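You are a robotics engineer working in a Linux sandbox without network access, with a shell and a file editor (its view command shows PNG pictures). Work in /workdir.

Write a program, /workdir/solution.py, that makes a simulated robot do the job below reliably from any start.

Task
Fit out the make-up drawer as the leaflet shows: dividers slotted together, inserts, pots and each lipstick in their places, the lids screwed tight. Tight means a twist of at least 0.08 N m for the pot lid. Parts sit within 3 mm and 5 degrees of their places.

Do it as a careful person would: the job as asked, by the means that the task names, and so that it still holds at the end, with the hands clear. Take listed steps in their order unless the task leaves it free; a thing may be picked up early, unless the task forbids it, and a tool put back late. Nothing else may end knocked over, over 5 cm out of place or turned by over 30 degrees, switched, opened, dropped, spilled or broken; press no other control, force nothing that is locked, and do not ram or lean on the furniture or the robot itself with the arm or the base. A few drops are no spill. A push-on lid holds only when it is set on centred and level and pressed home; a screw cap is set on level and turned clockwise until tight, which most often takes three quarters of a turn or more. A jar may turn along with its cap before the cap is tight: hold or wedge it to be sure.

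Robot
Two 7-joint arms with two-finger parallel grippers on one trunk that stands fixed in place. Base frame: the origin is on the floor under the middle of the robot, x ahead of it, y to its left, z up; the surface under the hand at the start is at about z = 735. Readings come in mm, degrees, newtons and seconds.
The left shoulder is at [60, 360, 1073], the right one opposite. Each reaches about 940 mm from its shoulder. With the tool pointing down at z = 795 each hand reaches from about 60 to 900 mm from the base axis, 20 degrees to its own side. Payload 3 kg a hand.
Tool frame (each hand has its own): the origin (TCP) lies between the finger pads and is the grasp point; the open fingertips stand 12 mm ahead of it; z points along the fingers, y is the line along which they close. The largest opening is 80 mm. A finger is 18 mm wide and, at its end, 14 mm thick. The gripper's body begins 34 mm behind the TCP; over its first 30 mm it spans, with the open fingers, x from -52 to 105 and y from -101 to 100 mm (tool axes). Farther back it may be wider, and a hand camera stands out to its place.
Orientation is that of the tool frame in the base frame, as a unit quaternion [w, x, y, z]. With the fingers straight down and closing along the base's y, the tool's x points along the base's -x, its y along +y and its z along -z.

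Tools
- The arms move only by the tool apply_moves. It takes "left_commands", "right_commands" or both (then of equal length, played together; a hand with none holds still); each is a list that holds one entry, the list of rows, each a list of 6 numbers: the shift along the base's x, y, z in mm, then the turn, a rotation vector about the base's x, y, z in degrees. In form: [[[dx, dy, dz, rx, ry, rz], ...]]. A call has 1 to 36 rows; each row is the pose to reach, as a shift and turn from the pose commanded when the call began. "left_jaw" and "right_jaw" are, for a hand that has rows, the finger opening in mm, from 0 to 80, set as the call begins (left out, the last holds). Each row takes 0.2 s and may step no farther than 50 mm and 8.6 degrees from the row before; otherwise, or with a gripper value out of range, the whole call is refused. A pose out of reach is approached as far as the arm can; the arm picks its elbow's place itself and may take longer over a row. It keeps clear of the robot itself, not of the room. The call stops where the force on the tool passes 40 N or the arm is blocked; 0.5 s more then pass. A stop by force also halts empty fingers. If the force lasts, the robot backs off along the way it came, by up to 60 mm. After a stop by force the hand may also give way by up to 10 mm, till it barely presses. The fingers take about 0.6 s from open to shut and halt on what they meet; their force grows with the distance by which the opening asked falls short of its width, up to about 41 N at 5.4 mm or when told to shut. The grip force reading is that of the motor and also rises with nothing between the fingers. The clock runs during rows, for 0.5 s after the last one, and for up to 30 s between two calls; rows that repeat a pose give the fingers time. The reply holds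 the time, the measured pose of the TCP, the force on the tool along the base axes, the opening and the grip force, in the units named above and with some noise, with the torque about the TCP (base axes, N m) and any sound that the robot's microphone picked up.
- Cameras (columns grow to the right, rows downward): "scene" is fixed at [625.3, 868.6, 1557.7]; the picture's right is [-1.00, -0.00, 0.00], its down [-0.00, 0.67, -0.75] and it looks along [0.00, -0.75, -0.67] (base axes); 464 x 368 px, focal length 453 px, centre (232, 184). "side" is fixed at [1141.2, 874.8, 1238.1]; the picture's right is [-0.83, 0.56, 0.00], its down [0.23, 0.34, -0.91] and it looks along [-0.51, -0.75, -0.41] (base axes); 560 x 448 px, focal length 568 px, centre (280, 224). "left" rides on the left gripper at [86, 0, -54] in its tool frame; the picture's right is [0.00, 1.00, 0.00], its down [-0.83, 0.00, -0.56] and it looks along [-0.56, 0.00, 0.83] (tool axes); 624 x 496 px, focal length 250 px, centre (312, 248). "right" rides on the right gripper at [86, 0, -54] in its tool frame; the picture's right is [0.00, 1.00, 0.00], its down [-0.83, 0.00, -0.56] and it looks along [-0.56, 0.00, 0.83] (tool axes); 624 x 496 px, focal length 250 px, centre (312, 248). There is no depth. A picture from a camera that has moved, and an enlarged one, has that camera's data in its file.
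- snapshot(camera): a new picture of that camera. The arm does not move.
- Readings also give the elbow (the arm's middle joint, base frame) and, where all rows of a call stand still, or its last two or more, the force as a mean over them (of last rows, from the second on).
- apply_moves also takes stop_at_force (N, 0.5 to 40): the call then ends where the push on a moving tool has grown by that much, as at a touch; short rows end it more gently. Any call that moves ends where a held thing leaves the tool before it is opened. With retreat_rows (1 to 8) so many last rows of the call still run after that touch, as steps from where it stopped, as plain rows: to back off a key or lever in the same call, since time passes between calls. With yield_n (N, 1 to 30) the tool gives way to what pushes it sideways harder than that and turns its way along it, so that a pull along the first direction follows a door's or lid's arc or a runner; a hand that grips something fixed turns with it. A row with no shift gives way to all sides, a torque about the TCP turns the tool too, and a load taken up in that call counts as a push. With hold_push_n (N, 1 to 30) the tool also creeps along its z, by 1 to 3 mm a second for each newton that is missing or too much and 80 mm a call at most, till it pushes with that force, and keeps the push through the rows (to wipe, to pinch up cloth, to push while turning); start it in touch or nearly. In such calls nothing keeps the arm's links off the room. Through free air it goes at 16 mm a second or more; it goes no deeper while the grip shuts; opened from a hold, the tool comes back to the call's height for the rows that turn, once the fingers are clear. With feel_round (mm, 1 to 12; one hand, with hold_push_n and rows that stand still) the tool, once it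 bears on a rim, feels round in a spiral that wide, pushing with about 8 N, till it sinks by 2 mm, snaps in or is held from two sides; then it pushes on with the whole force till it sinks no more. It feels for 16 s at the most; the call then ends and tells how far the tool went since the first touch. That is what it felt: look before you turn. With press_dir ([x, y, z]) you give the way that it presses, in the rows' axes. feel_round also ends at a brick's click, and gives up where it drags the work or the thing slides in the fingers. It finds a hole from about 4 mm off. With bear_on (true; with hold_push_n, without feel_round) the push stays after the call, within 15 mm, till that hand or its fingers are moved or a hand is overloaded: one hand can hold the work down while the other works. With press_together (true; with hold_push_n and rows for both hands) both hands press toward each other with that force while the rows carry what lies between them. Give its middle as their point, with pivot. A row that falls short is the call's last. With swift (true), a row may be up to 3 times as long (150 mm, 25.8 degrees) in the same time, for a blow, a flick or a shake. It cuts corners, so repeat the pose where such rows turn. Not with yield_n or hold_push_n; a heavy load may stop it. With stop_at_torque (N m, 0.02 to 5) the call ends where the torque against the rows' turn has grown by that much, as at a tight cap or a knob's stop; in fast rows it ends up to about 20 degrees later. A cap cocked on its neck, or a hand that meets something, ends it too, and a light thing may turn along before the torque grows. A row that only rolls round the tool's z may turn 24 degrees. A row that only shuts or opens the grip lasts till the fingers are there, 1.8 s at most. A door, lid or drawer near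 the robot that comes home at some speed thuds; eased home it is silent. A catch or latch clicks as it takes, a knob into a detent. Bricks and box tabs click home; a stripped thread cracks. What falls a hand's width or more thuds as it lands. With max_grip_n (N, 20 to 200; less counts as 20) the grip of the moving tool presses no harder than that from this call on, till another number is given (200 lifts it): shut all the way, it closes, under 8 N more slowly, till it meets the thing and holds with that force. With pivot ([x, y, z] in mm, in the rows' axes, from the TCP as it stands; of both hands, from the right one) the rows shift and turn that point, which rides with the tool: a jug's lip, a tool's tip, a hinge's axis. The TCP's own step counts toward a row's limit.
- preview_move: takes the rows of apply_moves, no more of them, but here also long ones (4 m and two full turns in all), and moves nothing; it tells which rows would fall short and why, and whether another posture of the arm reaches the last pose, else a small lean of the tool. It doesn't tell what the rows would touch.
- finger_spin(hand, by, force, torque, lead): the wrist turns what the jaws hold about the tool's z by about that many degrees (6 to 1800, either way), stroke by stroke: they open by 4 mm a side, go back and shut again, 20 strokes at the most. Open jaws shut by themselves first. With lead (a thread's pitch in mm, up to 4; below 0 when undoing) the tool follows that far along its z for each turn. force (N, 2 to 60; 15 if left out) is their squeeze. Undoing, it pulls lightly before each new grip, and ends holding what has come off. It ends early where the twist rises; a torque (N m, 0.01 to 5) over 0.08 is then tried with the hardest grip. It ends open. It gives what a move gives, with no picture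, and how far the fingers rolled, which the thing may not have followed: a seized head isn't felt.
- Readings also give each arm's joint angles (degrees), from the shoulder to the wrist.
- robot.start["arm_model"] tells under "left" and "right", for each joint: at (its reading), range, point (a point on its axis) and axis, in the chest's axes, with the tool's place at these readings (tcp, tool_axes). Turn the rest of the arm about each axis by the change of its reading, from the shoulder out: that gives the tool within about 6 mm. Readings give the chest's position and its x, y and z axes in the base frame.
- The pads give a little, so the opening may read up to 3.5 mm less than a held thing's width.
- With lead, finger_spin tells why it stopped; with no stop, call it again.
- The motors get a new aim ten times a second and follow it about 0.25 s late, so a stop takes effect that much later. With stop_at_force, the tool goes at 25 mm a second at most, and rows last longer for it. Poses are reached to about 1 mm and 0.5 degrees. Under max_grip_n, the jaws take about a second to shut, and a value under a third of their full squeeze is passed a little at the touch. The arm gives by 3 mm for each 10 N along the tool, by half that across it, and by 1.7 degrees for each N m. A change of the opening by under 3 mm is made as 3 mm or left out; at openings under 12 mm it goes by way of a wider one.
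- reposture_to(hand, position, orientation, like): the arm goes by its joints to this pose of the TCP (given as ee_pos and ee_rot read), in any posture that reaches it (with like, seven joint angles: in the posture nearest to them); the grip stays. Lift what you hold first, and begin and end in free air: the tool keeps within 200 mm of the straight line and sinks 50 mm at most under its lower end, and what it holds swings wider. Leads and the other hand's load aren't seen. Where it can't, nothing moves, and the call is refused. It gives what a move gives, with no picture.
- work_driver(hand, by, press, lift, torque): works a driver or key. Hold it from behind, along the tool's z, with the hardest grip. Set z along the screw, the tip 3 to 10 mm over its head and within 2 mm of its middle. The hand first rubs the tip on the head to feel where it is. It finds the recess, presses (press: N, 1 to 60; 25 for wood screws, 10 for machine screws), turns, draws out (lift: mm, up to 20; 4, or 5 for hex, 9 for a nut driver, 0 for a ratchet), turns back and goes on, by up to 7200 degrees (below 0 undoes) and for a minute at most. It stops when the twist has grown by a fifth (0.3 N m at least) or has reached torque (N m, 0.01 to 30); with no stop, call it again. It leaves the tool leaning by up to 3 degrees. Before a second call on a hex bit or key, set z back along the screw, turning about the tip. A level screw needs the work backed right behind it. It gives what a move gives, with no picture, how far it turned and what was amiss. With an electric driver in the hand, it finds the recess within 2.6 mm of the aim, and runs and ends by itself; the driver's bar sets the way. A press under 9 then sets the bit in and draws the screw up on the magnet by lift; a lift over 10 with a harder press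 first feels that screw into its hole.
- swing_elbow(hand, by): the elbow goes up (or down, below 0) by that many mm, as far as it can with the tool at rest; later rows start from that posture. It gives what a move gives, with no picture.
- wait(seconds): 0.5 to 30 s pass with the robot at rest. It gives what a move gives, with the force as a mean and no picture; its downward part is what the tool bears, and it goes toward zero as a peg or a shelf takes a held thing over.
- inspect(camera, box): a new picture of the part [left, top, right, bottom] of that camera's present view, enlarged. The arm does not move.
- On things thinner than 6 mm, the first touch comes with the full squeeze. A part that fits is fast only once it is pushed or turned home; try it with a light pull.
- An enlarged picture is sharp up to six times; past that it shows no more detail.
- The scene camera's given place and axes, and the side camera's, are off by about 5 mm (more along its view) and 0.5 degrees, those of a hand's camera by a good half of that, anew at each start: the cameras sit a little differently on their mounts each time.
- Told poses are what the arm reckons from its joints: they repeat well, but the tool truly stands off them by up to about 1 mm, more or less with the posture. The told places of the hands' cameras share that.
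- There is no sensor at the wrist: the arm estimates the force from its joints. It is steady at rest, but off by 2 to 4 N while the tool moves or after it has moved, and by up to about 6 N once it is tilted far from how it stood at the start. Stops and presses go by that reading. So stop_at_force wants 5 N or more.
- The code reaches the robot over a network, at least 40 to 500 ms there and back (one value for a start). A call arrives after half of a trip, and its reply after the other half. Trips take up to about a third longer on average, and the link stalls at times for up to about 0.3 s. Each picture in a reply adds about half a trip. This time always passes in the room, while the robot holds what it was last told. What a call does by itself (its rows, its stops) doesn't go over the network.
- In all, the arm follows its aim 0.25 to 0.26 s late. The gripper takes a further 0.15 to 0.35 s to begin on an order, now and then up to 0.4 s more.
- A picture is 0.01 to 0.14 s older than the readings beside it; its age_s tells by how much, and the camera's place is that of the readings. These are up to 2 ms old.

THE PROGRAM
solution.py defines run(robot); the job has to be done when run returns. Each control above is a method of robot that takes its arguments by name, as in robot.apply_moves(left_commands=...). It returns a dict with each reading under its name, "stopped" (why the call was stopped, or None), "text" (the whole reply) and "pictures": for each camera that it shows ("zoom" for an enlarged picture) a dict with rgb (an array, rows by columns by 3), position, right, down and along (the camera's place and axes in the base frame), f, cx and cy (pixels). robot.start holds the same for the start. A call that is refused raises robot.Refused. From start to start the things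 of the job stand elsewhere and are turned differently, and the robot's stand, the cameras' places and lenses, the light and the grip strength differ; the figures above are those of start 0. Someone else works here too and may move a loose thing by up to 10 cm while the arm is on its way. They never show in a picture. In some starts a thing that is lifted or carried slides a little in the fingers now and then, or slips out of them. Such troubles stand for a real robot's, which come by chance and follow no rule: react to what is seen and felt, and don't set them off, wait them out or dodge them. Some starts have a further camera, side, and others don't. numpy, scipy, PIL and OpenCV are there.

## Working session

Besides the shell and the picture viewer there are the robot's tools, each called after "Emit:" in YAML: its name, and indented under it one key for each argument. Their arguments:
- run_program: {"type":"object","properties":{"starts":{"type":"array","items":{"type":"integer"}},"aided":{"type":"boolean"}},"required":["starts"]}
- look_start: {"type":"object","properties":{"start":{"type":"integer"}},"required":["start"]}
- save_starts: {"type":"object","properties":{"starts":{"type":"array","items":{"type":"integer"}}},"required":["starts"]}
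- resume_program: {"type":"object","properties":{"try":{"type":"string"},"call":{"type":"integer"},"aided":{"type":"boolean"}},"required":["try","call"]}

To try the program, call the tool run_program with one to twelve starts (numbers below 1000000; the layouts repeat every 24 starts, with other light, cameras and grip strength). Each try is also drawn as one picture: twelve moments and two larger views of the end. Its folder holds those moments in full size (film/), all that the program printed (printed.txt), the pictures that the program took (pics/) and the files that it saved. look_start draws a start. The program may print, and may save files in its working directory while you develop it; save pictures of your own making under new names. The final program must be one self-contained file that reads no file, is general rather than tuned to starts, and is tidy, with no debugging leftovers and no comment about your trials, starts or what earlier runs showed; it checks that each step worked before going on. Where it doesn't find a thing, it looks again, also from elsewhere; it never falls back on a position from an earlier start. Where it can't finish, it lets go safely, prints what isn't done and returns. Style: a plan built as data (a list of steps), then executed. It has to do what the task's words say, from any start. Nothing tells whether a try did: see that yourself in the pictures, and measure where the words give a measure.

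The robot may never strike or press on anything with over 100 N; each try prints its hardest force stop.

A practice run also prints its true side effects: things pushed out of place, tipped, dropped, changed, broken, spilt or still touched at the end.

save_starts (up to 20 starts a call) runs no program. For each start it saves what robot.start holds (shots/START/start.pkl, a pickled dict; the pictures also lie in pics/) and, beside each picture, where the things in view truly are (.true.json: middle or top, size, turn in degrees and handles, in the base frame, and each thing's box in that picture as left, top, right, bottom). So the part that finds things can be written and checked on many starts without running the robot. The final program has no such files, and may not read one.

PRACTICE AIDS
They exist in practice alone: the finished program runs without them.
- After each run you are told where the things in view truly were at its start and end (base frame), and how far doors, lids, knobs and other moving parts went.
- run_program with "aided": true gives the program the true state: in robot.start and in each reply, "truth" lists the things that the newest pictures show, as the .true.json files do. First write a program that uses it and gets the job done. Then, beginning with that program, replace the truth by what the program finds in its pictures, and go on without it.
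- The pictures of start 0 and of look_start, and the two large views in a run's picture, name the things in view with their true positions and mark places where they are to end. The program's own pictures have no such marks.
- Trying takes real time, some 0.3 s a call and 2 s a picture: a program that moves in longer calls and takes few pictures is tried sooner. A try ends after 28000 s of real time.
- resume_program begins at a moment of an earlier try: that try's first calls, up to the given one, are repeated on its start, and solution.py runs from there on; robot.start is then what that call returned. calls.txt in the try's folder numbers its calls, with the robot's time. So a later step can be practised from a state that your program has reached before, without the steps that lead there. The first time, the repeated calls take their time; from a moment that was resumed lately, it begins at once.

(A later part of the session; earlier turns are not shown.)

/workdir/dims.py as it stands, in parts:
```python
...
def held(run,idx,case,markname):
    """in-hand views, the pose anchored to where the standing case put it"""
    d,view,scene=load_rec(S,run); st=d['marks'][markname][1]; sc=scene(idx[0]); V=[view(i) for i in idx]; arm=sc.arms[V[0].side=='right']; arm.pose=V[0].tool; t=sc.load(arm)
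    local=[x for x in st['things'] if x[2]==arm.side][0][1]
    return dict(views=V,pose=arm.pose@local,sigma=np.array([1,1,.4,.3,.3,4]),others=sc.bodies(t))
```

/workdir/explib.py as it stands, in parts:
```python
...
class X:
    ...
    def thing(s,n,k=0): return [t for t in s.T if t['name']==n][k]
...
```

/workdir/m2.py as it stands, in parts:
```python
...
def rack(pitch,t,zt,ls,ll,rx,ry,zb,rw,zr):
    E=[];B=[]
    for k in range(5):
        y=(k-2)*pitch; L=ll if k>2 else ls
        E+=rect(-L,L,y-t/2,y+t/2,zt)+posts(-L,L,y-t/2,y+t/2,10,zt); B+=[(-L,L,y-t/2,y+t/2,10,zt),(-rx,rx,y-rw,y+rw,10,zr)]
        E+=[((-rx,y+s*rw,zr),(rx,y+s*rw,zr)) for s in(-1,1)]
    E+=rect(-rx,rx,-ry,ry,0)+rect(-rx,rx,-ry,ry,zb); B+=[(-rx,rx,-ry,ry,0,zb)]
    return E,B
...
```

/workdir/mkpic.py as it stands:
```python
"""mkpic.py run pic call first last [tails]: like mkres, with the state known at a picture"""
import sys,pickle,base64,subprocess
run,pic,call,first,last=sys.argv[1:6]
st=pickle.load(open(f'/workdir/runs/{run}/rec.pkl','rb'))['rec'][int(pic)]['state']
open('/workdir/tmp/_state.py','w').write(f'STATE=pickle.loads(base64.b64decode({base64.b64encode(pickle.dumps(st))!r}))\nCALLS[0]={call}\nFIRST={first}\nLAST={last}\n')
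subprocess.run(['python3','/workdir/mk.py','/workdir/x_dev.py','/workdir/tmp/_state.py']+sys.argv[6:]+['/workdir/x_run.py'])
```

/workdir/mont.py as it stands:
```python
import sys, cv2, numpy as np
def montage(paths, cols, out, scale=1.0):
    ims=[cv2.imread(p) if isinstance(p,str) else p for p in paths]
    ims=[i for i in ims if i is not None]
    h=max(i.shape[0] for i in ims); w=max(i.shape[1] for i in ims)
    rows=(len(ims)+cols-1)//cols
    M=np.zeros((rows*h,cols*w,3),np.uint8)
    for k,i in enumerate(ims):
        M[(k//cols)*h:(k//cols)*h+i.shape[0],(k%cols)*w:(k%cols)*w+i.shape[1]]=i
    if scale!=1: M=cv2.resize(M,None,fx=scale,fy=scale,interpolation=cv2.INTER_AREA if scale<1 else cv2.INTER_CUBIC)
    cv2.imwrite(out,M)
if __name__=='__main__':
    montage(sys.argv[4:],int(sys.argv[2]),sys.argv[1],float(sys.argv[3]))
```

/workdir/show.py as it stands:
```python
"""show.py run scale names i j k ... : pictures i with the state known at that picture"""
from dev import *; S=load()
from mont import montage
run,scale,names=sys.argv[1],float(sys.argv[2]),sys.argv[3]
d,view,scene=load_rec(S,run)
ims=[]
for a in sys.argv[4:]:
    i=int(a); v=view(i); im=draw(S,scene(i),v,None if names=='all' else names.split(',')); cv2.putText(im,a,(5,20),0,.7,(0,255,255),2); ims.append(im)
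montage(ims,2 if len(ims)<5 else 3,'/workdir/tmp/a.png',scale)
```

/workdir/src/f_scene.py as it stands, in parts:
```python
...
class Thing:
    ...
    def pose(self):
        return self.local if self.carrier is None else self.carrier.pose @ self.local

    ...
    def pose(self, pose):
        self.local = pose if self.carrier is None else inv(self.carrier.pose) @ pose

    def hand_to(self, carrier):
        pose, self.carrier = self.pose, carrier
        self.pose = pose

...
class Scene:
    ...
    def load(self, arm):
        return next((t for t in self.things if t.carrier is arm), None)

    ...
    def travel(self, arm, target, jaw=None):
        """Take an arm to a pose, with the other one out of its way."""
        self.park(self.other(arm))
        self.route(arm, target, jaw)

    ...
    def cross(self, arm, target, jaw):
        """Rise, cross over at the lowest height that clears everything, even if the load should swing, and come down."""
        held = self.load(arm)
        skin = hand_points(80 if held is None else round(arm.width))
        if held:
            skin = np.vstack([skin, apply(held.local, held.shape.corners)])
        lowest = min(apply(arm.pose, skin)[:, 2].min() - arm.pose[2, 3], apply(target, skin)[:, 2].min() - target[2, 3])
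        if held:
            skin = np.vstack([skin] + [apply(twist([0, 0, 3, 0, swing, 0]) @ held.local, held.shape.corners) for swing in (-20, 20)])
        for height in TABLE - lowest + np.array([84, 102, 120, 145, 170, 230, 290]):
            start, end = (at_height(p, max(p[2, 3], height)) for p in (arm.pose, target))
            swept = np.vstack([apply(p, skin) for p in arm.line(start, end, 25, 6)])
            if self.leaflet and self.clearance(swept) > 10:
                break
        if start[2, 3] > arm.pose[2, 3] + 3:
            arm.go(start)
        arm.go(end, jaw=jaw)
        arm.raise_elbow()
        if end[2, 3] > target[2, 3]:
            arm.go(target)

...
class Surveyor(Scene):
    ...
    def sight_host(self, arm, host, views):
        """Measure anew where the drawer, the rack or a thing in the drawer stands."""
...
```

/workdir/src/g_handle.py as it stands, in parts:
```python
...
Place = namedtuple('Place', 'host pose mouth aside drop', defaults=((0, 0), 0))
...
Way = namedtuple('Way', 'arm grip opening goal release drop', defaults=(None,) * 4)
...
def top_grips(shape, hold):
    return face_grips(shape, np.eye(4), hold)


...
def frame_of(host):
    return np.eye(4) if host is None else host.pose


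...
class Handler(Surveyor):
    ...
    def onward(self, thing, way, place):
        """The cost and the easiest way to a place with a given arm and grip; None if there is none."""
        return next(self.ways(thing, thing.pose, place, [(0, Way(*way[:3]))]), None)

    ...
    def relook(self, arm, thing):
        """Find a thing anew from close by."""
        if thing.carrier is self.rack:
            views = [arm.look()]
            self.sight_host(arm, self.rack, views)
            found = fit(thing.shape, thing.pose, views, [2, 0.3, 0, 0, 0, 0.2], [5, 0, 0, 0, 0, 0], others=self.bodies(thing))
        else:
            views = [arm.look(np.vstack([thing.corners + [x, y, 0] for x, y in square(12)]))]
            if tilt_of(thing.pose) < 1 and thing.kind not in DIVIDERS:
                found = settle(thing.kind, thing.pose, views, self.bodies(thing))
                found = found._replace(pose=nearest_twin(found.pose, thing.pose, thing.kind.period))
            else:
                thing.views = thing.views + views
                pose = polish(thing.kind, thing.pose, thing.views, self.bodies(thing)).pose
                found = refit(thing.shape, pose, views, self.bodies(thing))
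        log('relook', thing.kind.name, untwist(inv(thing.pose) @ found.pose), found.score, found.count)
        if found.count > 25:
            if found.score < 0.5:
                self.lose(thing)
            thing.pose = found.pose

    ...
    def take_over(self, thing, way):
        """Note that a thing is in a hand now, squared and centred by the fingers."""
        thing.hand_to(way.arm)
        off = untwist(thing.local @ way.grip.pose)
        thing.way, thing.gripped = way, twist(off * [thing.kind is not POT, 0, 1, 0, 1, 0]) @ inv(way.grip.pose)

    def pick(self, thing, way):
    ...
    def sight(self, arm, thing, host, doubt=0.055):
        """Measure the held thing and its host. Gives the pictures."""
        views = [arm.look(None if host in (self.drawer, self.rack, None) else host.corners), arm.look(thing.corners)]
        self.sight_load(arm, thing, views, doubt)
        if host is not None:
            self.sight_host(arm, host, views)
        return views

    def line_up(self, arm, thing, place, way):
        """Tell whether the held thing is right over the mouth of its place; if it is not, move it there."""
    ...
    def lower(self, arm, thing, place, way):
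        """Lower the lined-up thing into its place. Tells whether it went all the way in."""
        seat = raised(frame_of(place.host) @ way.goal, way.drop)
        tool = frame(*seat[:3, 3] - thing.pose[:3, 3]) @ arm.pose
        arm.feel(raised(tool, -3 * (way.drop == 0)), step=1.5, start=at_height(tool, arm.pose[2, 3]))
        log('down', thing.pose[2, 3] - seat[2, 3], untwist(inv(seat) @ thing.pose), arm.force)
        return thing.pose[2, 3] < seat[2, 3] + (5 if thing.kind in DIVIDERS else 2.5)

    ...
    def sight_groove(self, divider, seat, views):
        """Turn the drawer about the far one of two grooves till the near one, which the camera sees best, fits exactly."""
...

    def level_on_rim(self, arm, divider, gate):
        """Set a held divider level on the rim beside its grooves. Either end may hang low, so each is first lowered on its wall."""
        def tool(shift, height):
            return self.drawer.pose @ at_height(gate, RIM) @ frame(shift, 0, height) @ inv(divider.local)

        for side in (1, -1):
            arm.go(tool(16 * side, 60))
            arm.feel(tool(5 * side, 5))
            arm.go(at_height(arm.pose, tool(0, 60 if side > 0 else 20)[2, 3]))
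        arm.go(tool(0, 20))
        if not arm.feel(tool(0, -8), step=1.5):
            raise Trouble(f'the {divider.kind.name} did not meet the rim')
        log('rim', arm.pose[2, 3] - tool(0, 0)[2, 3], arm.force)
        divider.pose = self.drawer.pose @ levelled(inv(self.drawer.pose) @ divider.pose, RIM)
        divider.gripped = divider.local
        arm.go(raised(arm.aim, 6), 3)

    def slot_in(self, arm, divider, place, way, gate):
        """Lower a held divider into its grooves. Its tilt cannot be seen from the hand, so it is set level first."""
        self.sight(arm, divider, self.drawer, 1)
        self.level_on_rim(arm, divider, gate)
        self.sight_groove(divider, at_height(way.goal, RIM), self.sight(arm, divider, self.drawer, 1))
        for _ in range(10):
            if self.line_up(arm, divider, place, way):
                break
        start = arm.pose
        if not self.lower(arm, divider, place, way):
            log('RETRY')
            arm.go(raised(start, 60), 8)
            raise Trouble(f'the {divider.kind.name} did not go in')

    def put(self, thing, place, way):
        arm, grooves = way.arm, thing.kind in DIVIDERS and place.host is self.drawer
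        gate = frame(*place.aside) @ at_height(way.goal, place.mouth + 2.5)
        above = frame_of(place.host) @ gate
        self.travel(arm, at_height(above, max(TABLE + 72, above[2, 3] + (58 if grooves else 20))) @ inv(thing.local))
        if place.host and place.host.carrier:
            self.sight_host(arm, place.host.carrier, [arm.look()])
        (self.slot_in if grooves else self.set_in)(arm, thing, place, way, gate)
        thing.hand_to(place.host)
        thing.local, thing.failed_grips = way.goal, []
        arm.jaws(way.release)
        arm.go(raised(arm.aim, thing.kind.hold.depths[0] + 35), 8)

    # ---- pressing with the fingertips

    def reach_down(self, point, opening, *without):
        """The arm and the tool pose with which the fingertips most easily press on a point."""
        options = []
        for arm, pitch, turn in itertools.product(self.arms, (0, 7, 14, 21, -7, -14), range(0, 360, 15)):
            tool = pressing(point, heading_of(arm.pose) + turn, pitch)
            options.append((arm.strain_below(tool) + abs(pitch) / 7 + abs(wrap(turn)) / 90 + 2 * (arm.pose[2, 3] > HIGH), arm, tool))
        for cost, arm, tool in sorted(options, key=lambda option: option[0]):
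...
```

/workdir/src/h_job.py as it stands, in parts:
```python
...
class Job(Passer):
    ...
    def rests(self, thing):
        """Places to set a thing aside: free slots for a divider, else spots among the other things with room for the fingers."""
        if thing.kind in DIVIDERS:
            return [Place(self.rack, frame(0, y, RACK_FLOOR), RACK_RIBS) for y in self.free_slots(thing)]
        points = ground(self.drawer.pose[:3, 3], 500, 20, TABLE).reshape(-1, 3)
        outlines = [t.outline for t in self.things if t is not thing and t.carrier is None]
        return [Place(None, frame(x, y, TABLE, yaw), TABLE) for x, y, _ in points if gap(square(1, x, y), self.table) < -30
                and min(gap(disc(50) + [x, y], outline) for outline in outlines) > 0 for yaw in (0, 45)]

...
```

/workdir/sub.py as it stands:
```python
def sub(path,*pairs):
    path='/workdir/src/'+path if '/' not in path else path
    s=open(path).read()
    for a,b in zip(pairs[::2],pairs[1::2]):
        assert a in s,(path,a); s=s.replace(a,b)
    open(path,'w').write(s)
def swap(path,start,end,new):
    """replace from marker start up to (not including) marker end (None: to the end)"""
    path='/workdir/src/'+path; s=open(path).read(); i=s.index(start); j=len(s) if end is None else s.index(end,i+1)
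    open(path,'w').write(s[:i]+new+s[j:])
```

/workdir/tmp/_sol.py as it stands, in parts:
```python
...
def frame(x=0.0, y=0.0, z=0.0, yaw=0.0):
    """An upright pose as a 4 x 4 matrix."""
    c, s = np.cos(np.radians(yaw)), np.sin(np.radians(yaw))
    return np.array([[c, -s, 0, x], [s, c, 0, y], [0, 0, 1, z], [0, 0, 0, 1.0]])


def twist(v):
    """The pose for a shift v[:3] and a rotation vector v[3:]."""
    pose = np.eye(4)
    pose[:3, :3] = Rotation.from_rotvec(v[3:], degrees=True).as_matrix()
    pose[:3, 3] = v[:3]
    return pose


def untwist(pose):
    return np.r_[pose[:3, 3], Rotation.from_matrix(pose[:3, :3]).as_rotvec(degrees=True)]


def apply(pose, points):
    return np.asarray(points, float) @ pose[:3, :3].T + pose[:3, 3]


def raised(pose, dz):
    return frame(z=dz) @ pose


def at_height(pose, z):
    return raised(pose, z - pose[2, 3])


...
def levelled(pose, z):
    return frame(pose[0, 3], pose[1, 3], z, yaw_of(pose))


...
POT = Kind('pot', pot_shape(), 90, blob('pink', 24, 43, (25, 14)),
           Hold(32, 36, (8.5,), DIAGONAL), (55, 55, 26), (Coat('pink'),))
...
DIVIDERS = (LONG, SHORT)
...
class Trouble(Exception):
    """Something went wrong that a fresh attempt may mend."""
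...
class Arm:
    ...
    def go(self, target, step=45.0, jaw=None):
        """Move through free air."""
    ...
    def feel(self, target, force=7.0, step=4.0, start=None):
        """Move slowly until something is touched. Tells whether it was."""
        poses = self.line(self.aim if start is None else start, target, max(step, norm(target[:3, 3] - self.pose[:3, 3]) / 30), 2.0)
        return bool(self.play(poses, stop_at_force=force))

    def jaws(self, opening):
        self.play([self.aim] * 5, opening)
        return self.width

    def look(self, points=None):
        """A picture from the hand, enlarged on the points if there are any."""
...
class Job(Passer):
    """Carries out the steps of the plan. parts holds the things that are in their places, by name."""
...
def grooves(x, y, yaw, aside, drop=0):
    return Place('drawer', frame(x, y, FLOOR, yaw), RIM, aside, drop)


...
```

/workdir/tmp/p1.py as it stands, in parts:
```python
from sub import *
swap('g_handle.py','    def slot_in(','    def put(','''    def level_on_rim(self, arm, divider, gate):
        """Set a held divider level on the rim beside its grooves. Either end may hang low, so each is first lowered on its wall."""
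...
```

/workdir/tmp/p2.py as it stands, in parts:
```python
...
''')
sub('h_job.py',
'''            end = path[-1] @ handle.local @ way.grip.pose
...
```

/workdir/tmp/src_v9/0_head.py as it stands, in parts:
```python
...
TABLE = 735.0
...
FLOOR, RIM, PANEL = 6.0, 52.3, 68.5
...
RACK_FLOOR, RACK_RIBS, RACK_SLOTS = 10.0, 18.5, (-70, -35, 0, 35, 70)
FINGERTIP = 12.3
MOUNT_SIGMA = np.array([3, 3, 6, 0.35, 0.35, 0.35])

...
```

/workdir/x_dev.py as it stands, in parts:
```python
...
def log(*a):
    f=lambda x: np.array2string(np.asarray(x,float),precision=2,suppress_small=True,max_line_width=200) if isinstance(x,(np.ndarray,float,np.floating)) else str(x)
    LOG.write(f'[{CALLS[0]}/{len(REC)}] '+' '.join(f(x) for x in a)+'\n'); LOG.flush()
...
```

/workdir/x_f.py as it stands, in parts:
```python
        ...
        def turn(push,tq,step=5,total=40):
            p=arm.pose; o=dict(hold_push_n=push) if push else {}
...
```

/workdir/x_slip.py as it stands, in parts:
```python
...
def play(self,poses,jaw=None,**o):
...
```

```bash
cd /workdir; cat > tmp/p3.py <<'EOF'
from sub import *
sub('f_scene.py',
'''        if held:
            skin = np.vstack([skin] + [apply(twist([0, 0, 3, 0, swing, 0]) @ held.local, held.shape.corners) for swing in (-20, 20)])
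        for height in TABLE - lowest + np.array([84, 102, 120, 145, 170, 230, 290]):
''','''        if held and held.kind in DIVIDERS:
            skin = np.vstack([skin] + [apply(twist([0, 0, 0, 0, swing, 0]) @ held.local, held.shape.corners) for swing in (-SWING, SWING)])
        for height in TABLE - lowest + np.array([84, 120, 150, 180, 230, 290]):
''','even if the load should swing','even if a held divider should swing')
sub('0_head.py','FINGERTIP = 12.3\n','FINGERTIP, SWING = 12.3, 35\n')
swap('g_handle.py','    def level_on_rim(','    # ---- pressing with','''    def level_on_rim(self, arm, divider, gate):
        """Set a held divider level on the rim beside its grooves. Either end may hang low, so it is swung down about each in turn."""
        rest, grip = self.drawer.pose @ at_height(gate, RIM), inv(divider.local)
        tool = rest @ grip
        for side in -np.sign(grip[0, 3]) * np.array([1, -1]):
            end = frame(side * divider.shape.size[0] / 2)
            spots = [(rest @ end @ twist([side, 0, 0, 0, side * swing, 0]) @ inv(end) @ grip)[:3, 3] for swing in np.linspace(SWING, 2, 15)]
            arc = [frame(*spot - tool[:3, 3]) @ tool for spot in spots]
            arm.go(at_height(arm.pose, arc[0][2, 3]))
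            with suppress(FellShort):
                arm.go(arc[0])
            arm.play(arc, stop_at_force=7)
        arm.go(raised(tool, 20), 8)
        if not arm.feel(raised(tool, -8), step=1.5):
            raise Trouble(f'the {divider.kind.name} did not meet the rim')
        log('rim', arm.pose[2, 3] - tool[2, 3], arm.force)
        divider.pose = self.drawer.pose @ levelled(inv(self.drawer.pose) @ divider.pose, RIM)
        divider.gripped = divider.local
        arm.go(raised(arm.aim, 6), 3)

    def slot_in(self, arm, divider, place, way, gate):
        """Lower a held divider into its grooves or into the rack. Its tilt cannot be seen from the hand, so touch sets it level."""
        self.sight_host(arm, place.host, [arm.look()])
        if place.host is self.drawer:
            self.level_on_rim(arm, divider, gate)
            self.sight_groove(divider, at_height(way.goal, RIM), self.sight(arm, divider, self.drawer, 1))
        else:
            arm.feel(self.rack.pose @ gate @ inv(divider.local))
            self.sight_host(arm, self.rack, [arm.look()])
        for _ in range(10):
            if self.line_up(arm, divider, place, way):
                break
        start = arm.pose
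        if not self.lower(arm, divider, place, way):
            log('RETRY')
            arm.go(raised(start, 60), 8)
            raise Trouble(f'the {divider.kind.name} did not go in')

    def put(self, thing, place, way):
        arm, plate = way.arm, thing.kind in DIVIDERS
        gate = frame(*place.aside) @ at_height(way.goal, place.mouth + 2.5)
        above = frame_of(place.host) @ gate
        self.travel(arm, at_height(above, max(TABLE + 72, above[2, 3] + (100 if plate else 20))) @ inv(thing.local))
        if place.host and place.host.carrier:
            self.sight_host(arm, place.host.carrier, [arm.look()])
        (self.slot_in if plate else self.set_in)(arm, thing, place, way, gate)
        thing.hand_to(place.host)
        thing.local, thing.failed_grips = way.goal, []
        arm.jaws(way.release)
        arm.go(raised(arm.aim, thing.kind.hold.depths[0] + 35), 8)

''')
EOF
PYTHONPATH=. python3 tmp/p3.py; cat x_slip.py; cat tmp/slips.py; python3 - <<'EOF'
from dev import *; S=load()
for side in (1,-1):
    end=S.frame(side*129.5); grip=S.frame(-45,0,25)
    print([ (end@S.twist([side,0,0,0,side*s,0])@np.linalg.inv(end)@grip)[[0,2],3]-[-45,25] for s in (35,20,10,2)])
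EOF
```

```text
# emulated slips: SLIPS = {step: [rows until the jaws let go, ...]}
ARMED=[]; RNG=np.random.default_rng(globals().get('SEED',0)); KICK=globals().get('KICK',1)
_play=Arm.play
def play(self,poses,jaw=None,**o):
    held=SCENE[0] and SCENE[0].load(self)
    if held and ARMED and not o and jaw is None and tilt_of(held.pose)<5:
        n=ARMED[0]
        if len(poses)<=n: ARMED[0]-=len(poses)
        else:
            ARMED.pop(0); poses=list(poses)
            if n: _play(self,poses[:n])
            h=SCENE[0].clearance(apply(held.pose,held.shape.points),held); k=KICK*np.clip((h-5)/25,0,1)
            d=twist(RNG.uniform(-1,1,6)*k*[6,9,0,20,4 if held.kind in DIVIDERS else 20,6])
            if k>0: _play(self,self.line(self.pose,self.pose@d)); poses=[p@d for p in poses]
            log('EMULATED SLIP',held.kind.name,'at height',held.corners[:,2].min()-TABLE,untwist(d))
            try: _play(self,(poses[n:]+poses[-1:]*3)[:3],self.width+6)
            finally: raise Trouble('emulated slip')
    return _play(self,poses,jaw,**o)
Arm.play=play
_attempt=Job.attempt
def attempt(self,step,again):
    n=[i for i,s in enumerate(PLAN) if s is step][0]
    if n in SLIPS: ARMED[:]=SLIPS.pop(n)
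    _attempt(self,step,again)
Job.attempt=attempt
SLIPS={1:[5],2:[7],3:[6],4:[9],5:[5]}
TRIES=4
[array([46.9 , 95.57]), array([20.07, 58.17]), array([ 7.99, 29.92]), array([1.98, 6.07])]
[array([-30.62,  43.95]), array([-14.65,  27.39]), array([-6.62, 14.29]), array([-1.92,  2.93])]
```

```bash
cd /workdir; cat > tmp/p4.py <<'EOF'
from sub import *
sub('g_handle.py',
'''        tool = rest @ grip
        for side in -np.sign(grip[0, 3]) * np.array([1, -1]):
''','''        tool, far = rest @ grip, -np.sign(grip[0, 3])
        for side, least in ((far, 1), (-far, 2)):
''','''            spots = [(rest @ end @ twist([side, 0, 0, 0, side * swing, 0]) @ inv(end) @ grip)[:3, 3] for swing in np.linspace(SWING, 2, 15)]
            arc = [frame(*spot - tool[:3, 3]) @ tool for spot in spots]
''','''            swung = [rest @ end @ twist([side, 0, 0, 0, side * swing, 0]) @ inv(end) @ grip for swing in np.linspace(SWING, least, 15)]
            arc = [frame(*pose[:3, 3] - tool[:3, 3]) @ tool for pose in swung]
''')
EOF
PYTHONPATH=. python3 tmp/p4.py
cat > x_hold.py <<'EOF'
# resume with a thing in the hand: carry it on to its place
_supply=Job.supply; _carry=Job.carry
def held(job): return next((t for t in job.things if isinstance(t.carrier,Arm)),None)
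def supply(self,kind,place): return held(self) or _supply(self,kind,place)
def carry(self,thing,place):
    if not isinstance(thing.carrier,Arm): return _carry(self,thing,place)
    arm=thing.carrier
    grip=min(top_grips(thing.shape,thing.kind.hold),key=lambda g: norm(untwist(thing.gripped@g.pose)))
    thing.way=Way(arm,grip,max(13,grip.width+14)); thing.origin=(arm,arm.pose)
    way=self.onward(thing,thing.way,place)[1]
    if globals().get('TORACK'): raise Trouble('test: back to the rack')
    self.put(thing,place,way)
Job.supply=supply; Job.carry=carry
EOF
python3 mkpic.py 056_start41 36 133 2 3 x_hold.py
```

```text
2359 lines
```

Emit:
resume_program:
  try: "056_start41"
  call: 133

```text
start 41: the program ran to its end; ended at 461 s after 124 calls; force stops 0; side effects: none; picture: runs/057_start41/film.png
truly, at the start (base frame, mm): make-up drawer middle [670.0, 76.0, 769.0], turned -134.0 degrees; long divider middle [900.0, 326.0, 759.0], turned -30.0 degrees; long divider middle [882.0, 295.0, 759.0], turned -30.0 degrees; short divider middle [865.0, 265.0, 759.0], turned -30.0 degrees; short divider middle [848.0, 235.0, 759.0], turned -30.0 degrees; short divider middle [831.0, 204.0, 759.0], turned -30.0 degrees; lipstick stand middle [641.0, -328.0, 755.0], turned 55.0 degrees; ring pad middle [547.0, -98.0, 755.0], turned -107.0 degrees; pin caddy middle [478.0, -30.0, 754.0], turned 8.0 degrees; red lipstick middle [702.0, -139.0, 760.0], turned 173.0 degrees; orange lipstick middle [319.0, -128.0, 760.0], turned -53.0 degrees; black lipstick middle [413.0, 23.0, 760.0], turned 44.0 degrees; blue lipstick middle [364.0, 34.0, 760.0], turned -78.0 degrees; square pot middle [342.0, -45.0, 753.0], turned -155.0 degrees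; square pot middle [401.0, -118.0, 753.0], turned 44.0 degrees; square pot middle [460.0, -165.0, 753.0], turned -137.0 degrees
truly, at the end (base frame, mm): make-up drawer middle [671.0, 77.0, 769.0], turned -134.0 degrees; long divider middle [663.0, 85.0, 755.0], turned 46.0 degrees; long divider middle [708.0, 40.0, 755.0], turned -134.0 degrees; short divider middle [866.0, 266.0, 759.0], turned -30.0 degrees; short divider middle [848.0, 236.0, 759.0], turned -30.0 degrees; short divider middle [831.0, 206.0, 759.0], turned -30.0 degrees; lipstick stand middle [641.0, -328.0, 755.0], turned 55.0 degrees; ring pad middle [547.0, -98.0, 755.0], turned -107.0 degrees; pin caddy middle [478.0, -30.0, 754.0], turned 8.0 degrees; red lipstick middle [702.0, -139.0, 760.0], turned 173.0 degrees; orange lipstick middle [319.0, -128.0, 760.0], turned -53.0 degrees; black lipstick middle [413.0, 23.0, 760.0], turned 44.0 degrees; blue lipstick middle [364.0, 34.0, 760.0], turned -78.0 degrees; square pot middle [342.0, -45.0, 753.0], turned -155.0 degrees; square pot middle [401.0, -118.0, 753.0], turned 44.0 degrees; square pot middle [460.0, -165.0, 753.0], turned -137.0 degrees
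front long divider: the long divider did not meet the rim
left [] calls 257 pics 28 time 125 cpu 27 MB 207
```

```bash
cd /workdir; cut -c1-170 runs/057_start41/log.txt | head -40; python3 show.py 057_start41 0.7 'long divider,drawer,rack' 0 1 2 3
```

```text
[137/0] == mark s2
[137/0] #### STEP 2 front long divider fit_in cpu 1 MB 100 2
[139/1] host drawer [ 0.    0.27 -0.29  0.02  0.   -0.1 ] 0.93 1108
[147/1] TROUBLE front long divider the long divider did not meet the rim
[152/2] host rack [ 0.05  0.71  0.37  0.04  0.1  -0.19] 0.81 819
[154/3] host rack [-0.09 -0.22  0.03  0.01  0.02 -0.1 ] 0.89 508
[154/3] miss [ 0.09  0.05  2.24 -0.17 -0.18  0.35] [-0. -0.  0.] 1
[155/3] miss [0.72 0.55 1.76 0.   0.3  0.22] [ 0. -0.  0.] 1
[156/3] miss [ 0.05 -0.22  1.27 -0.06  0.16 -0.04] [ 0.01 -0.1   0.7 ] 2
[157/3] down 10.33 [ 1.15  0.46 10.33  0.02 -0.17  0.08] [-0.4 -0.2  0.4]
[157/3] RETRY
[162/4] host rack [ 0.37  0.49  0.17 -0.06 -0.01  0.14] 0.79 819
[164/5] host rack [-0.26 -0.27  0.12 -0.03 -0.04 -0.07] 0.9 495
[164/5] miss [ 0.11 -0.36 -0.06  0.02 -0.07 -0.09] [-0.58 -0.2  -0.39] 5
[165/5] down 10.28 [ 0.61 -0.12 10.28  0.03 -0.   -0.1 ] [-0.5 -0.2  0.2]
[165/5] RETRY
[170/6] host rack [ 0.    0.16 -0.1  -0.06  0.04  0.03] 0.77 819
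[172/7] host rack [ 0.19 -0.2   0.14 -0.01 -0.04 -0.03] 0.92 494
[172/7] miss [-0.41 -0.3  -0.25 -0.45 -0.05 -0.08] [-0.35  0.11 -0.04] 6
[173/7] down 9.85 [-0.08  0.57  9.85 -0.46 -0.01 -0.12] [ 0.3 -2.1  1.4]
[173/7] RETRY
[179/7] LET GO long divider [667.51  78.83  30.57]
[180/7] #### STEP 2 front long divider fit_in cpu 5 MB 136 46
[183/8] host drawer [-0.02  0.18 -0.04  0.11  0.01 -0.01] 0.85 1121
[192/11]   watch [('pot', 0.85, 154), ('pot', 0.76, 251), ('pot', 0.79, 82), ('pin caddy', 0.62, 800), ('ring pad', 0.58, 663), ('lipstick stand', 0.98, 44), ('red lipsti
[192/11] sought long divider 0.8 663 tilt 83 lean 13 [ 5.27 -8.5  30.26] in drawer [  2.58 -14.82  30.33] in rack [ -69.32 -266.18   30.14]
[193/11] way long divider left cost 0. at [47.8  -2.42 14.69] pitch -10 stretch [624] 42.02 None None
[193/11] chain 5.6 [('left', array([ 0., -1.,  0.]), array([48., -2., 15.]), 0), ('right', array([0., 0., 1.]), array([-45.,   0.,  23.]), 0)]
[195/12] relook long divider [-0.04 -2.69 -0.11 -6.14 -0.08 -0.1 ] 1. 213
[196/13]   watch []
[198/14] relook long divider [ 0.1  -0.36 -0.03 -1.06 -0.03  0.05] 0.99 208
[199/14] grip long divider [ 0.48 -0.27 -0.45  0.11 -0.14  0.12]
[203/16] load SLID [-0.   -0.12  0.31 -0.01 -0.09  0.13] 0.88 0.7 [-0.61 -0.09  0.51 -0.06 -0.16  0.12] 0.96 0.71 379 25.9
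[208/16] meeting [440. -60. 840.] [-0.49 -0.45 -0.75] [ 0.14  0.57 -0.81]
[210/18] load SLID [ 0.    0.14 -0.18 -0.09  0.01  0.03] 0.96 0.69 [-0.04  0.13 -0.23 -0.09  0.02  0.03] 0.97 0.69 379 25.9
[213/18] elbow right [  86.  -561.8 1328. ] [  49.  -426.2 1393. ]
[215/19] offered [ 1.16 -0.34 -0.17 -0.74  0.05  0.29] 0.88 259
[216/19]   short right [ 0.14 -0.2  -0.16] [-2.37 -1.98 -0.23]
[218/20] offered [-0.01  0.06  0.22 -0.54 -0.08 -0.1 ] 0.97 237
[220/20] grip long divider [-1.02 -0.23  0.21  0.15  0.07  0.21]
```

View /workdir/tmp/a.png

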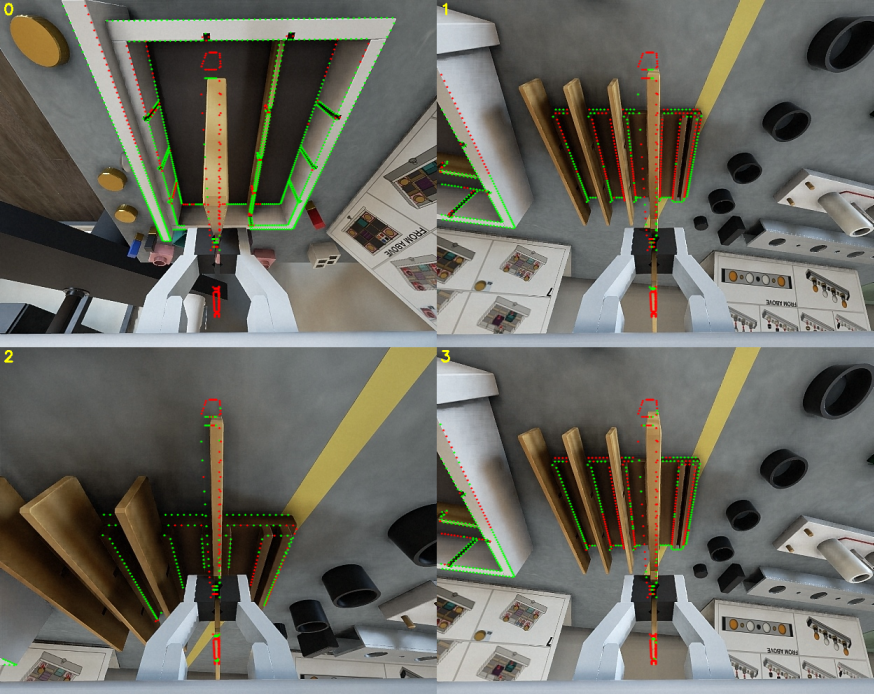

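```bash
cd /workdir; cat > tmp/p5.py <<'EOF'
from sub import *
swap('g_handle.py','    def level_on_rim(','    def put(','''    def set_level(self, arm, divider, host, rest):
        """Lower a held divider onto an edge, where it turns level in the fingers: its tilt cannot be seen from the hand."""
        tool = host.pose @ rest @ inv(divider.local)
        arm.go(at_height(tool, arm.pose[2, 3]))
        arm.feel(raised(tool, 18))
        if not arm.feel(raised(tool, -8), step=1.5):
            raise Trouble(f'the {divider.kind.name} has slid in the fingers')
        log('rim', arm.pose[2, 3] - tool[2, 3], arm.force)
        divider.pose = host.pose @ levelled(inv(host.pose) @ divider.pose, rest[2, 3])
        divider.gripped = divider.local
        arm.go(raised(arm.aim, 6), 3)

    def slot_in(self, arm, divider, place, way, gate):
        """Set a held divider level beside its grooves or its slot in the rack, and lower it into them."""
        self.sight_host(arm, place.host, [arm.look()])
        self.set_level(arm, divider, place.host, at_height(gate, place.mouth))
        views = self.sight(arm, divider, place.host, 1)
        if place.host is self.drawer:
            self.sight_groove(divider, at_height(way.goal, RIM), views)
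        for _ in range(10):
            if self.line_up(arm, divider, place, way):
                break
        start = arm.pose
        if not self.lower(arm, divider, place, way):
            log('RETRY')
            arm.go(raised(start, 60), 8)
            raise Trouble(f'the {divider.kind.name} did not go in')

''')
sub('g_handle.py','''        thing.way, thing.gripped = way, twist(off * [thing.kind is not POT, 0, 1, 0, 1, 0]) @ inv(way.grip.pose)
''','''        thing.way = way
        thing.local = thing.gripped = twist(off * [thing.kind is not POT, 0, 1, 0, 1, 0]) @ inv(way.grip.pose)
''')
sub('h_job.py','Place(self.rack, frame(0, y, RACK_FLOOR), RACK_RIBS)','Place(self.rack, frame(0, y, RACK_FLOOR), RACK_RIBS, (0, 5.4))')
sub('f_scene.py','''            skin = np.vstack([skin] + [apply(twist([0, 0, 0, 0, swing, 0]) @ held.local, held.shape.corners) for swing in (-SWING, SWING)])
''','''            skin = np.vstack([skin] + [apply(twist([0, 0, 0, 0, swing, 0]) @ held.local, held.shape.corners) for swing in (-35, 35)])
''')
sub('0_head.py','FINGERTIP, SWING = 12.3, 35\n','FINGERTIP = 12.3\n')
EOF
PYTHONPATH=. python3 tmp/p5.py; sed -i 's/    thing.way=Way(arm,grip/    thing.local=thing.gripped; thing.way=Way(arm,grip/' x_hold.py; python3 mkpic.py 056_start41 36 133 2 3 x_hold.py
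```

```text
2350 lines
```

Emit:
resume_program:
  try: "056_start41"
  call: 133

```text
start 41: the program ran to its end; ended at 344 s after 68 calls; force stops 0; side effects: none; picture: runs/058_start41/film.png
truly, at the start (base frame, mm): make-up drawer middle [670.0, 76.0, 769.0], turned -134.0 degrees; long divider middle [900.0, 326.0, 759.0], turned -30.0 degrees; long divider middle [882.0, 295.0, 759.0], turned -30.0 degrees; short divider middle [865.0, 265.0, 759.0], turned -30.0 degrees; short divider middle [848.0, 235.0, 759.0], turned -30.0 degrees; short divider middle [831.0, 204.0, 759.0], turned -30.0 degrees; lipstick stand middle [641.0, -328.0, 755.0], turned 55.0 degrees; ring pad middle [547.0, -98.0, 755.0], turned -107.0 degrees; pin caddy middle [478.0, -30.0, 754.0], turned 8.0 degrees; red lipstick middle [702.0, -139.0, 760.0], turned 173.0 degrees; orange lipstick middle [319.0, -128.0, 760.0], turned -53.0 degrees; black lipstick middle [413.0, 23.0, 760.0], turned 44.0 degrees; blue lipstick middle [364.0, 34.0, 760.0], turned -78.0 degrees; square pot middle [342.0, -45.0, 753.0], turned -155.0 degrees; square pot middle [401.0, -118.0, 753.0], turned 44.0 degrees; square pot middle [460.0, -165.0, 753.0], turned -137.0 degrees
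truly, at the end (base frame, mm): make-up drawer middle [663.0, 70.0, 769.0], turned -135.0 degrees; long divider middle [655.0, 77.0, 755.0], turned -135.0 degrees; long divider middle [700.0, 33.0, 755.0], turned -135.0 degrees; short divider middle [866.0, 266.0, 759.0], turned -30.0 degrees; short divider middle [848.0, 236.0, 759.0], turned -30.0 degrees; short divider middle [831.0, 205.0, 759.0], turned -30.0 degrees; lipstick stand middle [641.0, -328.0, 755.0], turned 55.0 degrees; ring pad middle [547.0, -98.0, 755.0], turned -107.0 degrees; pin caddy middle [478.0, -30.0, 754.0], turned 8.0 degrees; red lipstick middle [702.0, -139.0, 760.0], turned 173.0 degrees; orange lipstick middle [319.0, -128.0, 760.0], turned -53.0 degrees; black lipstick middle [413.0, 23.0, 760.0], turned 44.0 degrees; blue lipstick middle [364.0, 34.0, 760.0], turned -78.0 degrees; square pot middle [342.0, -45.0, 753.0], turned -155.0 degrees; square pot middle [401.0, -118.0, 753.0], turned 44.0 degrees; square pot middle [460.0, -165.0, 753.0], turned -137.0 degrees
front long divider: the long divider did not go in
left [] calls 201 pics 16 time 65 cpu 10 MB 163
```

```bash
cd /workdir; cut -c1-170 runs/058_start41/log.txt | head -40
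```

```text
[137/0] == mark s2
[137/0] #### STEP 2 front long divider fit_in cpu 1 MB 100 2
[139/1] host drawer [-0.12  0.06 -0.36  0.    0.01 -0.11] 0.93 1106
[142/1] rim -1. [2.  0.1 2.1]
[145/3] load  [ 0.   -0.01  0.09  0.01 -0.01 -0.11] 0.57 0.38 352 2.5
[145/3] host drawer [ 4.97  0.07 -0.19 -0.   -0.02  0.06] 0.92 1657
[145/3] groove [ 0.   -0.03  0.   -0.    0.    0.01] 1. 76
[145/3] miss [-4.73  7.27  3.01  0.06  0.07 -0.13] [-0.35 -0.1  -0.2 ] 2
[146/3] miss [-0.54  0.52  0.83 -0.27 -0.62  0.13] [0.59 0.18 0.19] 3
[147/3] down 38.43 [-0.85  0.87 38.43 -0.29 -0.37  0.13] [2.2 0.2 1.1]
[147/3] RETRY
[148/3] TROUBLE front long divider the long divider did not go in
[153/4] host rack [ 0.21  0.54  0.29 -0.    0.02 -0.14] 0.83 804
[156/4] rim 12.83 [1.8 0.4 1.7]
[159/6] load  [-0.    0.05  0.56  0.   -0.35  0.13] 0.77 0.48 412 2.7
[159/6] host rack [ 0.36 -0.02  0.06 -0.01 -0.03 -0.09] 0.87 1148
[159/6] miss [-0.36  5.31  4.37  0.01 -0.04  0.19] [-0.45 -0.3  -0.05] 2
[160/6] miss [-0.62  0.28 -0.21  0.01  0.06  0.41] [-0.35  0.16 -0.11] 3
[161/6] miss [-0.5   0.04 -0.78 -0.11  0.14  0.07] [-0.25  0.18 -0.5 ] 4
[162/6] down 0.46 [ 0.93  0.4   0.46  0.09 -0.16  0.05] [0.6 0.7 5.6]
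[164/6]   short left [-0. -0.  0.] [-1.05  0.05 -3.3 ]
[166/6] #### STEP 2 front long divider fit_in cpu 4 MB 153 31
[169/7] host drawer [ 5.62 -0.64 -0.48  0.09  0.02 -0.74] 0.86 1141
[170/7] way long divider left cost 5.56 at [-45.    0.   23.3] pitch 0 stretch [703, 595] 13. 13 6.
[172/8] host rack [ 0.04  0.23  0.37  0.08  0.03 -0.  ] 0.8 1071
[172/8] relook long divider [ 5.02  0.02 -0.   -0.   -0.    0.  ] 0.86 286
[173/9]   watch []
[175/10] host rack [ 0.1  -0.13  0.38 -0.04  0.01  0.01] 0.91 884
[175/10] relook long divider [ 0.11  0.08 -0.   -0.    0.    0.01] 0.91 269
[176/10] grip long divider [ 0.18  0.71  0.66 -0.04 -0.01 -0.18]
[182/11] host drawer [-0.14 -0.11 -0.18  0.01  0.   -0.01] 0.93 1088
[185/11] rim 0.14 [0.  0.1 1. ]
[188/13] load  [ 0.    0.04 -0.05  0.01 -0.01 -0.01] 0.89 0.57 294 3.2
[188/13] host drawer [ 0.09 -0.12 -0.12  0.    0.03  0.02] 0.95 1603
[188/13] groove [ 0.    0.14  0.   -0.    0.   -0.03] 1. 152
[188/13] miss [-0.5   7.53  3.05  0.11  0.01  0.06] [-0.25  0.5  -0.15] 2
[189/13] miss [-0.77  0.29 -0.    0.02 -0.04  0.05] [ 0.53  0.21 -0.03] 3
[190/13] down 0.3 [-0.11  0.22  0.3   0.02 -0.04  0.05] [ 0.9 -1.2 -0.7]
[195/14] host drawer [-0.01  0.39 -0.12 -0.02 -0.03  0.03] 0.93 1033
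[197/14] pressed 0.01
```

```bash
cd /workdir; for f in runs/05[56]_start*/log.txt; do awk '/\] rim /{r=$3; want=1} want==1&&/\] load/{n=split($0,a," "); s=a[n-3]; c=a[n-2]; want=2} want==2&&/\] down/{print s,c,r,$3; want=0}' $f; done | sort -n | awk '{printf "%s/%s/%s/%s  ",$1,$2,$3,$4}'
```

```text
0.67/0.39/-0.61/37.18  0.71/0.5/-0.6/0.67  0.72/0.54/-0.05/4.79  0.73/0.57/-0.13/0.37  0.73/0.6/-0.42/0.3  0.77/0.52/-0.43/0.45  0.8/0.52/-0.17/-0.57  0.8/0.58/-0.11/0.06  0.8/0.66/0.38/0.12  0.81/0.62/-0.07/-0.31  0.82/0.5/-0.33/0.01  0.82/0.54/0.31/0.5  0.82/0.62/-0.54/-0.26  0.82/0.62/-0.74/-0.6  0.83/0.52/-0.29/-0.56  0.83/0.65/1.25/-0.08  0.84/0.56/1.55/0.09  0.85/0.59/-0.09/-0.31  0.85/0.59/-0.13/0.24  0.85/0.59/0.8/0.17  0.85/0.6/-0.22/-0.46  0.85/0.62/-0.52/-0.16  0.86/0.53/-0.82/0.18  0.86/0.68/-0.57/0.68  0.87/0.55/0.02/0.53  0.87/0.57/-0.54/-0.2  0.87/0.59/-0.47/-0.35  0.87/0.64/-0.42/0.32  0.88/0.58/0.39/0.29  0.88/0.61/-0.64/0.23  0.89/0.55/0.26/0.12  0.89/0.62/0.17/0.65  0.9/0.46/0.32/0.83  0.9/0.53/0.98/0.26  0.9/0.54/0.2/0.39  0.9/0.58/0.31/0.21  0.9/0.59/-0.08/-0.36  0.9/0.66/-0.52/-0.19  0.9/0.68/0.07/0.19  0.91/0.56/0.16/0.03  0.91/0.73/0.28/-0.01  0.92/0.56/0.59/0.99  0.92/0.6/-0.29/-0.36  0.92/0.6/0.22/0.02  0.93/0.6/1.62/0.42  0.93/0.68/-0.49/-0.  0.93/0.68/-0.77/0.16  0.93/0.7/0.49/-0.53  0.94/0.57/0.64/0.19  0.94/0.59/0.05/0.14  0.94/0.6/-0.19/-0.51  0.94/0.61/0.34/15.47  0.94/0.72/0.87/0.18  0.95/0.63/-0.35/-0.44  0.95/0.63/0.02/0.73  0.95/0.66/-0.19/0.21  0.95/0.72/-0.05/0.13  0.96/0.68/-0.45/-0.68  0.97/0.57/-0.25/0.25  0.97/0.59/3.68/-0.3  0.98/0.59/-0.62/0.28  0.98/0.65/0.05/0.35  0.98/0.67/-0.07/-0.17  0.98/0.67/0.22/-0.14  0.98/0.67/0.25/0.03  0.98/0.68/0.18/-0.02  0.98/0.71/-0.04/-0.01  0.98/0.71/-0.13/-0.56  0.98/0.71/0.23/0.49  0.99/0.58/0.87/-0.35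  0.99/0.64/-0.05/-0.62  0.99/0.65/0.03/-0.09  0.99/0.67/0.16/0.02  0.99/0.71/0.29/0.38  1./0.67/-0.12/-0.21  1./0.69/-0.23/0.46  1./0.72/0.1/-0.2  
```

```bash
cd /workdir; sed -i 's/\[2, 0.3, 0, 0, 0, 0.2\], \[5, 0, 0, 0, 0, 0\]/[2, 0.3, 0, 0, 0, 0.2], [12, 0, 0, 0, 0, 0]/' src/g_handle.py; for d in runs/0[3-5]*; do f=$d/log.txt; [ -f $f ] || continue; if grep -q EMULATED $f; then t=EMU; else t=real; fi; grep -E "LET GO.*divider|sought.*divider|cannot get at|out of reach" $f | grep -v host | cut -c1-200 | uniq -f3 | head -6 | sed "s|^|$t $(basename $d) |"; done | sed 's/ \+/ /g; s/divider/d./; s/in drawer/D/; s/in rack/R/' | awk '{ $3=""; print}' | cut -c1-170 | tail -75
```

```text
real 030_start25  LET GO short d. [709.86 36.41 12.93]
real 030_start25  sought short d. None [-23.19 313.26 -12.93]
real 030_start25  LET GO short d. [708.98 36.79 34.24]
real 030_start25  sought short d. None [-22.31 312.88 -34.24]
real 030_start26  TROUBLE back long d. the rack is out of reach
real 030_start32  LET GO long d. [663.69 68.34 48.32]
real 030_start32  sought long d. None [-17.49 205.12 -48.32]
real 037_start26  sought long d. None [-432.38 241.72 -10.22]
EMU 041_start26  TROUBLE red lipstick the fingers cannot get at the red lipstick
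EMU 041_start26  TROUBLE blue lipstick the fingers cannot get at the blue lipstick
EMU 043_start26  LET GO short d. [ 762.82 -529.44 34.92]
EMU 043_start26  sought short d. 0.96 435 tilt 0 lean 0 [ 0.35 0.11 24.22] D [-200.62 29.34 24.22] R [ 0.13 -69.86 24. ]
EMU 043_start26  LET GO short d. [ 797.12 -535.41 35.83]
EMU 043_start26  sought short d. 0.9 435 tilt 0 lean 0 [-0.48 0.5 24.53] D [-233.65 37.4 24.53] R [ 0.13 -34.99 24. ]
EMU 044_start32  LET GO long d. [881.62 238.92 34.45]
EMU 044_start32  sought long d. 0.8 883 tilt 0 lean 0 [ 1.27 0.25 24.07] D [-273.65 5.85 24.07] R [-1.18 35.33 24. ]
EMU 044_start32  LET GO long d. [897.67 266.96 44.9 ]
EMU 044_start32  sought long d. 0.7 759 tilt 90 lean 0 [14.5 26.68 2. ] D [-337.8 -15.15 2.08] R [ -6.22 101.07 1.76]
EMU 044_start32  LET GO long d. [690.7 79.02 120.56]
EMU 044_start32  sought long d. 0.82 774 tilt 90 lean 0 [52.45 47.2 54.15] D [-107.42 -7.09 54.38] R [ -46.14 -125.88 53.94]
real 055_start21  LET GO long d. [870.53 272.03 35.38]
real 055_start21  sought long d. 0.84 570 tilt 0 lean 0 [-2.3 0.73 24.38] D [-301.14 -33.35 24.09] R [-2.18 35.11 23.99]
real 055_start37  LET GO long d. [901.85 404.47 31.25]
real 055_start37  sought long d. 0.84 650 tilt 0 lean 0 [ 5.19 -2.7 52. ] D [-188.37 -20.75 52.11] R [ 11.04 -46.15 52. ]
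real 055_start37  TROUBLE back long d. the long divider is out of reach
real 055_start37  LET GO long d. [907.68 401.14 42.74]
real 055_start37  sought long d. 0.79 286 tilt 59 lean 31 [-3.99 -1.16 18.52] D [-185.44 -24.56 18.62] R [ 7.12 -48.69 18.52]
real 055_start37  sought long d. 0 0 tilt 0 lean 0 [-914.81 -381.61 -721. ] D [ 535.75 -705.79 -718.51] R [-671.42 -767.47 -721. ]
real 056_start41  LET GO long d. [904.09 324.73 39.57]
real 056_start41  sought long d. 0.9 569 tilt 0 lean 0 [ 6.03 -3.94 24.13] D [-355.87 -25.19 24.13] R [ 7.19 70.27 24. ]
real 057_start41  LET GO long d. [667.51 78.83 30.57]
real 057_start41  sought long d. 0.8 663 tilt 83 lean 13 [ 5.27 -8.5 30.26] D [ 2.58 -14.82 30.33] R [ -69.32 -266.18 30.14]
```

```bash
cd /workdir; for d in runs/0[2-5]*; do f=$d/log.txt; [ -f $f ] || continue; grep -q EMULATED $f && continue; grep -A3 "left the tool" $f | grep -E "left the tool|LET GO|TROUBLE" | sed 's/.*stopped in \(row [0-9]*\).*/\1/; s/.*TROUBLE//; s/something slipped.*//; s/.*LET GO [a-z ]*//' | tr '\n' ' ' | sed "s|^|$(basename $d): |; s|$|\n|"; done | sed 's/ \+/ /g' | cut -c1-260
```

```text
028_start0: row 6 back long divider the left arm was stopped on its way 
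028_start14: row 3 blue lipstick the left arm was stopped on its way row 4 front left pot the left arm was stopped on its way row 6 front right pot the left arm was stopped on its way row 4 front right pot the left arm was stopped on its way row 3 back left li
029_start14: row 6 row 6 row 5 
037_start32: row 6 orange lipstick [435.23 -3.12 24.5 ] row 3 [ 585.51 -134.3 72.14] 
039_start32: row 12 [313.89 -29.43 97.31] row 6 [454.86 111.82 143.93] 
047_start21: row 6 black lipstick [427.87 53.38 24.9 ] 
047_start23: row 6 red lipstick [480.59 252.69 25.2 ] row 4 orange lipstick [494.06 89.52 84.5 ] 
055_start21: row 6 front long divider [870.53 272.03 35.38] 
056_start21: row 4 lipstick stand [ 586.88 -182.93 83.9 ] row 6 red lipstick [577.43 88.57 84.6 ] 
056_start37: row 6 front left lid [686.72 378.71 25.1 ] 
056_start39: row 5 front left pot [417.48 -98.51 24.3 ] 
```

```bash
cd /workdir; grep -n -E "sought long|LET GO|TROUBLE|chain" runs/055_start37/log.txt | sed -n 12,30p | cut -c1-150; python3 show.py 055_start37 0.7 'long divider,short divider,rack' 36 37 38 44; cat t31.py
```

```text
63:[176/49] LET GO long divider [907.68 401.14  42.74]
67:[189/53] sought long divider 0.79 286 tilt 59 lean 31 [-3.99 -1.16 18.52] in drawer [-185.44  -24.56   18.62] in rack [  7.12 -48.69  18.52]
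69:[190/53] chain 14.12 [('left', array([ 0., -1.,  1.]), array([-120.,    1.,   14.]), 0), ('right', array([ 0.,  0., -1.]), array([-0.,  0.,  2.]), 
74:[199/56] TROUBLE front long divider the fingers did not get hold of the long divider
78:[204/57] chain 16.13 [('left', array([ 0., -1.,  1.]), array([-120.,    1.,   14.]), 0), ('right', array([ 0.,  0., -1.]), array([-0.,  0.,  2.]), 
84:[210/59] TROUBLE front long divider the left arm fell short
88:[215/60] chain 22.02 [('left', array([0., 1., 0.]), array([-121.,    8.,   16.]), 14), ('right', array([ 0.,  0., -1.]), array([-0.,  0.,  2.]), 0)
92:[221/63] TROUBLE front long divider not where it was: long divider
96:[234/67] sought long divider 0 0 tilt 0 lean 0 [-914.81 -381.61 -721.  ] in drawer [ 535.75 -705.79 -718.51] in rack [-671.42 -767.47 -721.  ]
98:[240/69] sought long divider 0.9 912 tilt 0 lean 0 [-10.94  18.24  24.  ] in drawer [-185.3   -27.11   24.02] in rack [  7.51 -49.27  24.  ]
99:[240/69] TROUBLE front long divider the long divider is out of reach
102:[243/70] TROUBLE front long divider the long divider is out of reach
105:[246/71] TROUBLE front long divider the long divider is out of reach
108:[249/72] TROUBLE front long divider the long divider is out of reach
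"""offline chain on the state of a picture: t31.py run pic kind"""
from dev import *; S=load(); import time
d,view,scene=load_rec(S,sys.argv[1])
S.Arm.reaches=lambda s,w: True; S.Scene.park=lambda s,a: None
sc=scene(int(sys.argv[2]) if sys.argv[2].isdigit() else sys.argv[2])
for a in sc.arms: a.pose=a.parking
for t in sc.loose():
    if S.tilt_of(t.pose)>20:
        step=[s for s in S.PLAN if s.kind is t.kind and s.part not in sc.parts][0]; t0=time.time()
        w=sc.chain(t,sc.place_of(step)); print(t.kind.name,w is not None,round(time.time()-t0,1))
        for pair in zip(w or [],(w or [])[1:]):
            p=next(sc.meetings(t,pair)); print('  meet',S.apply(p,t.shape.middle),[((p@x.grip.pose)[:3,2],(p@x.grip.pose)[:3,0]) for x in pair])
```

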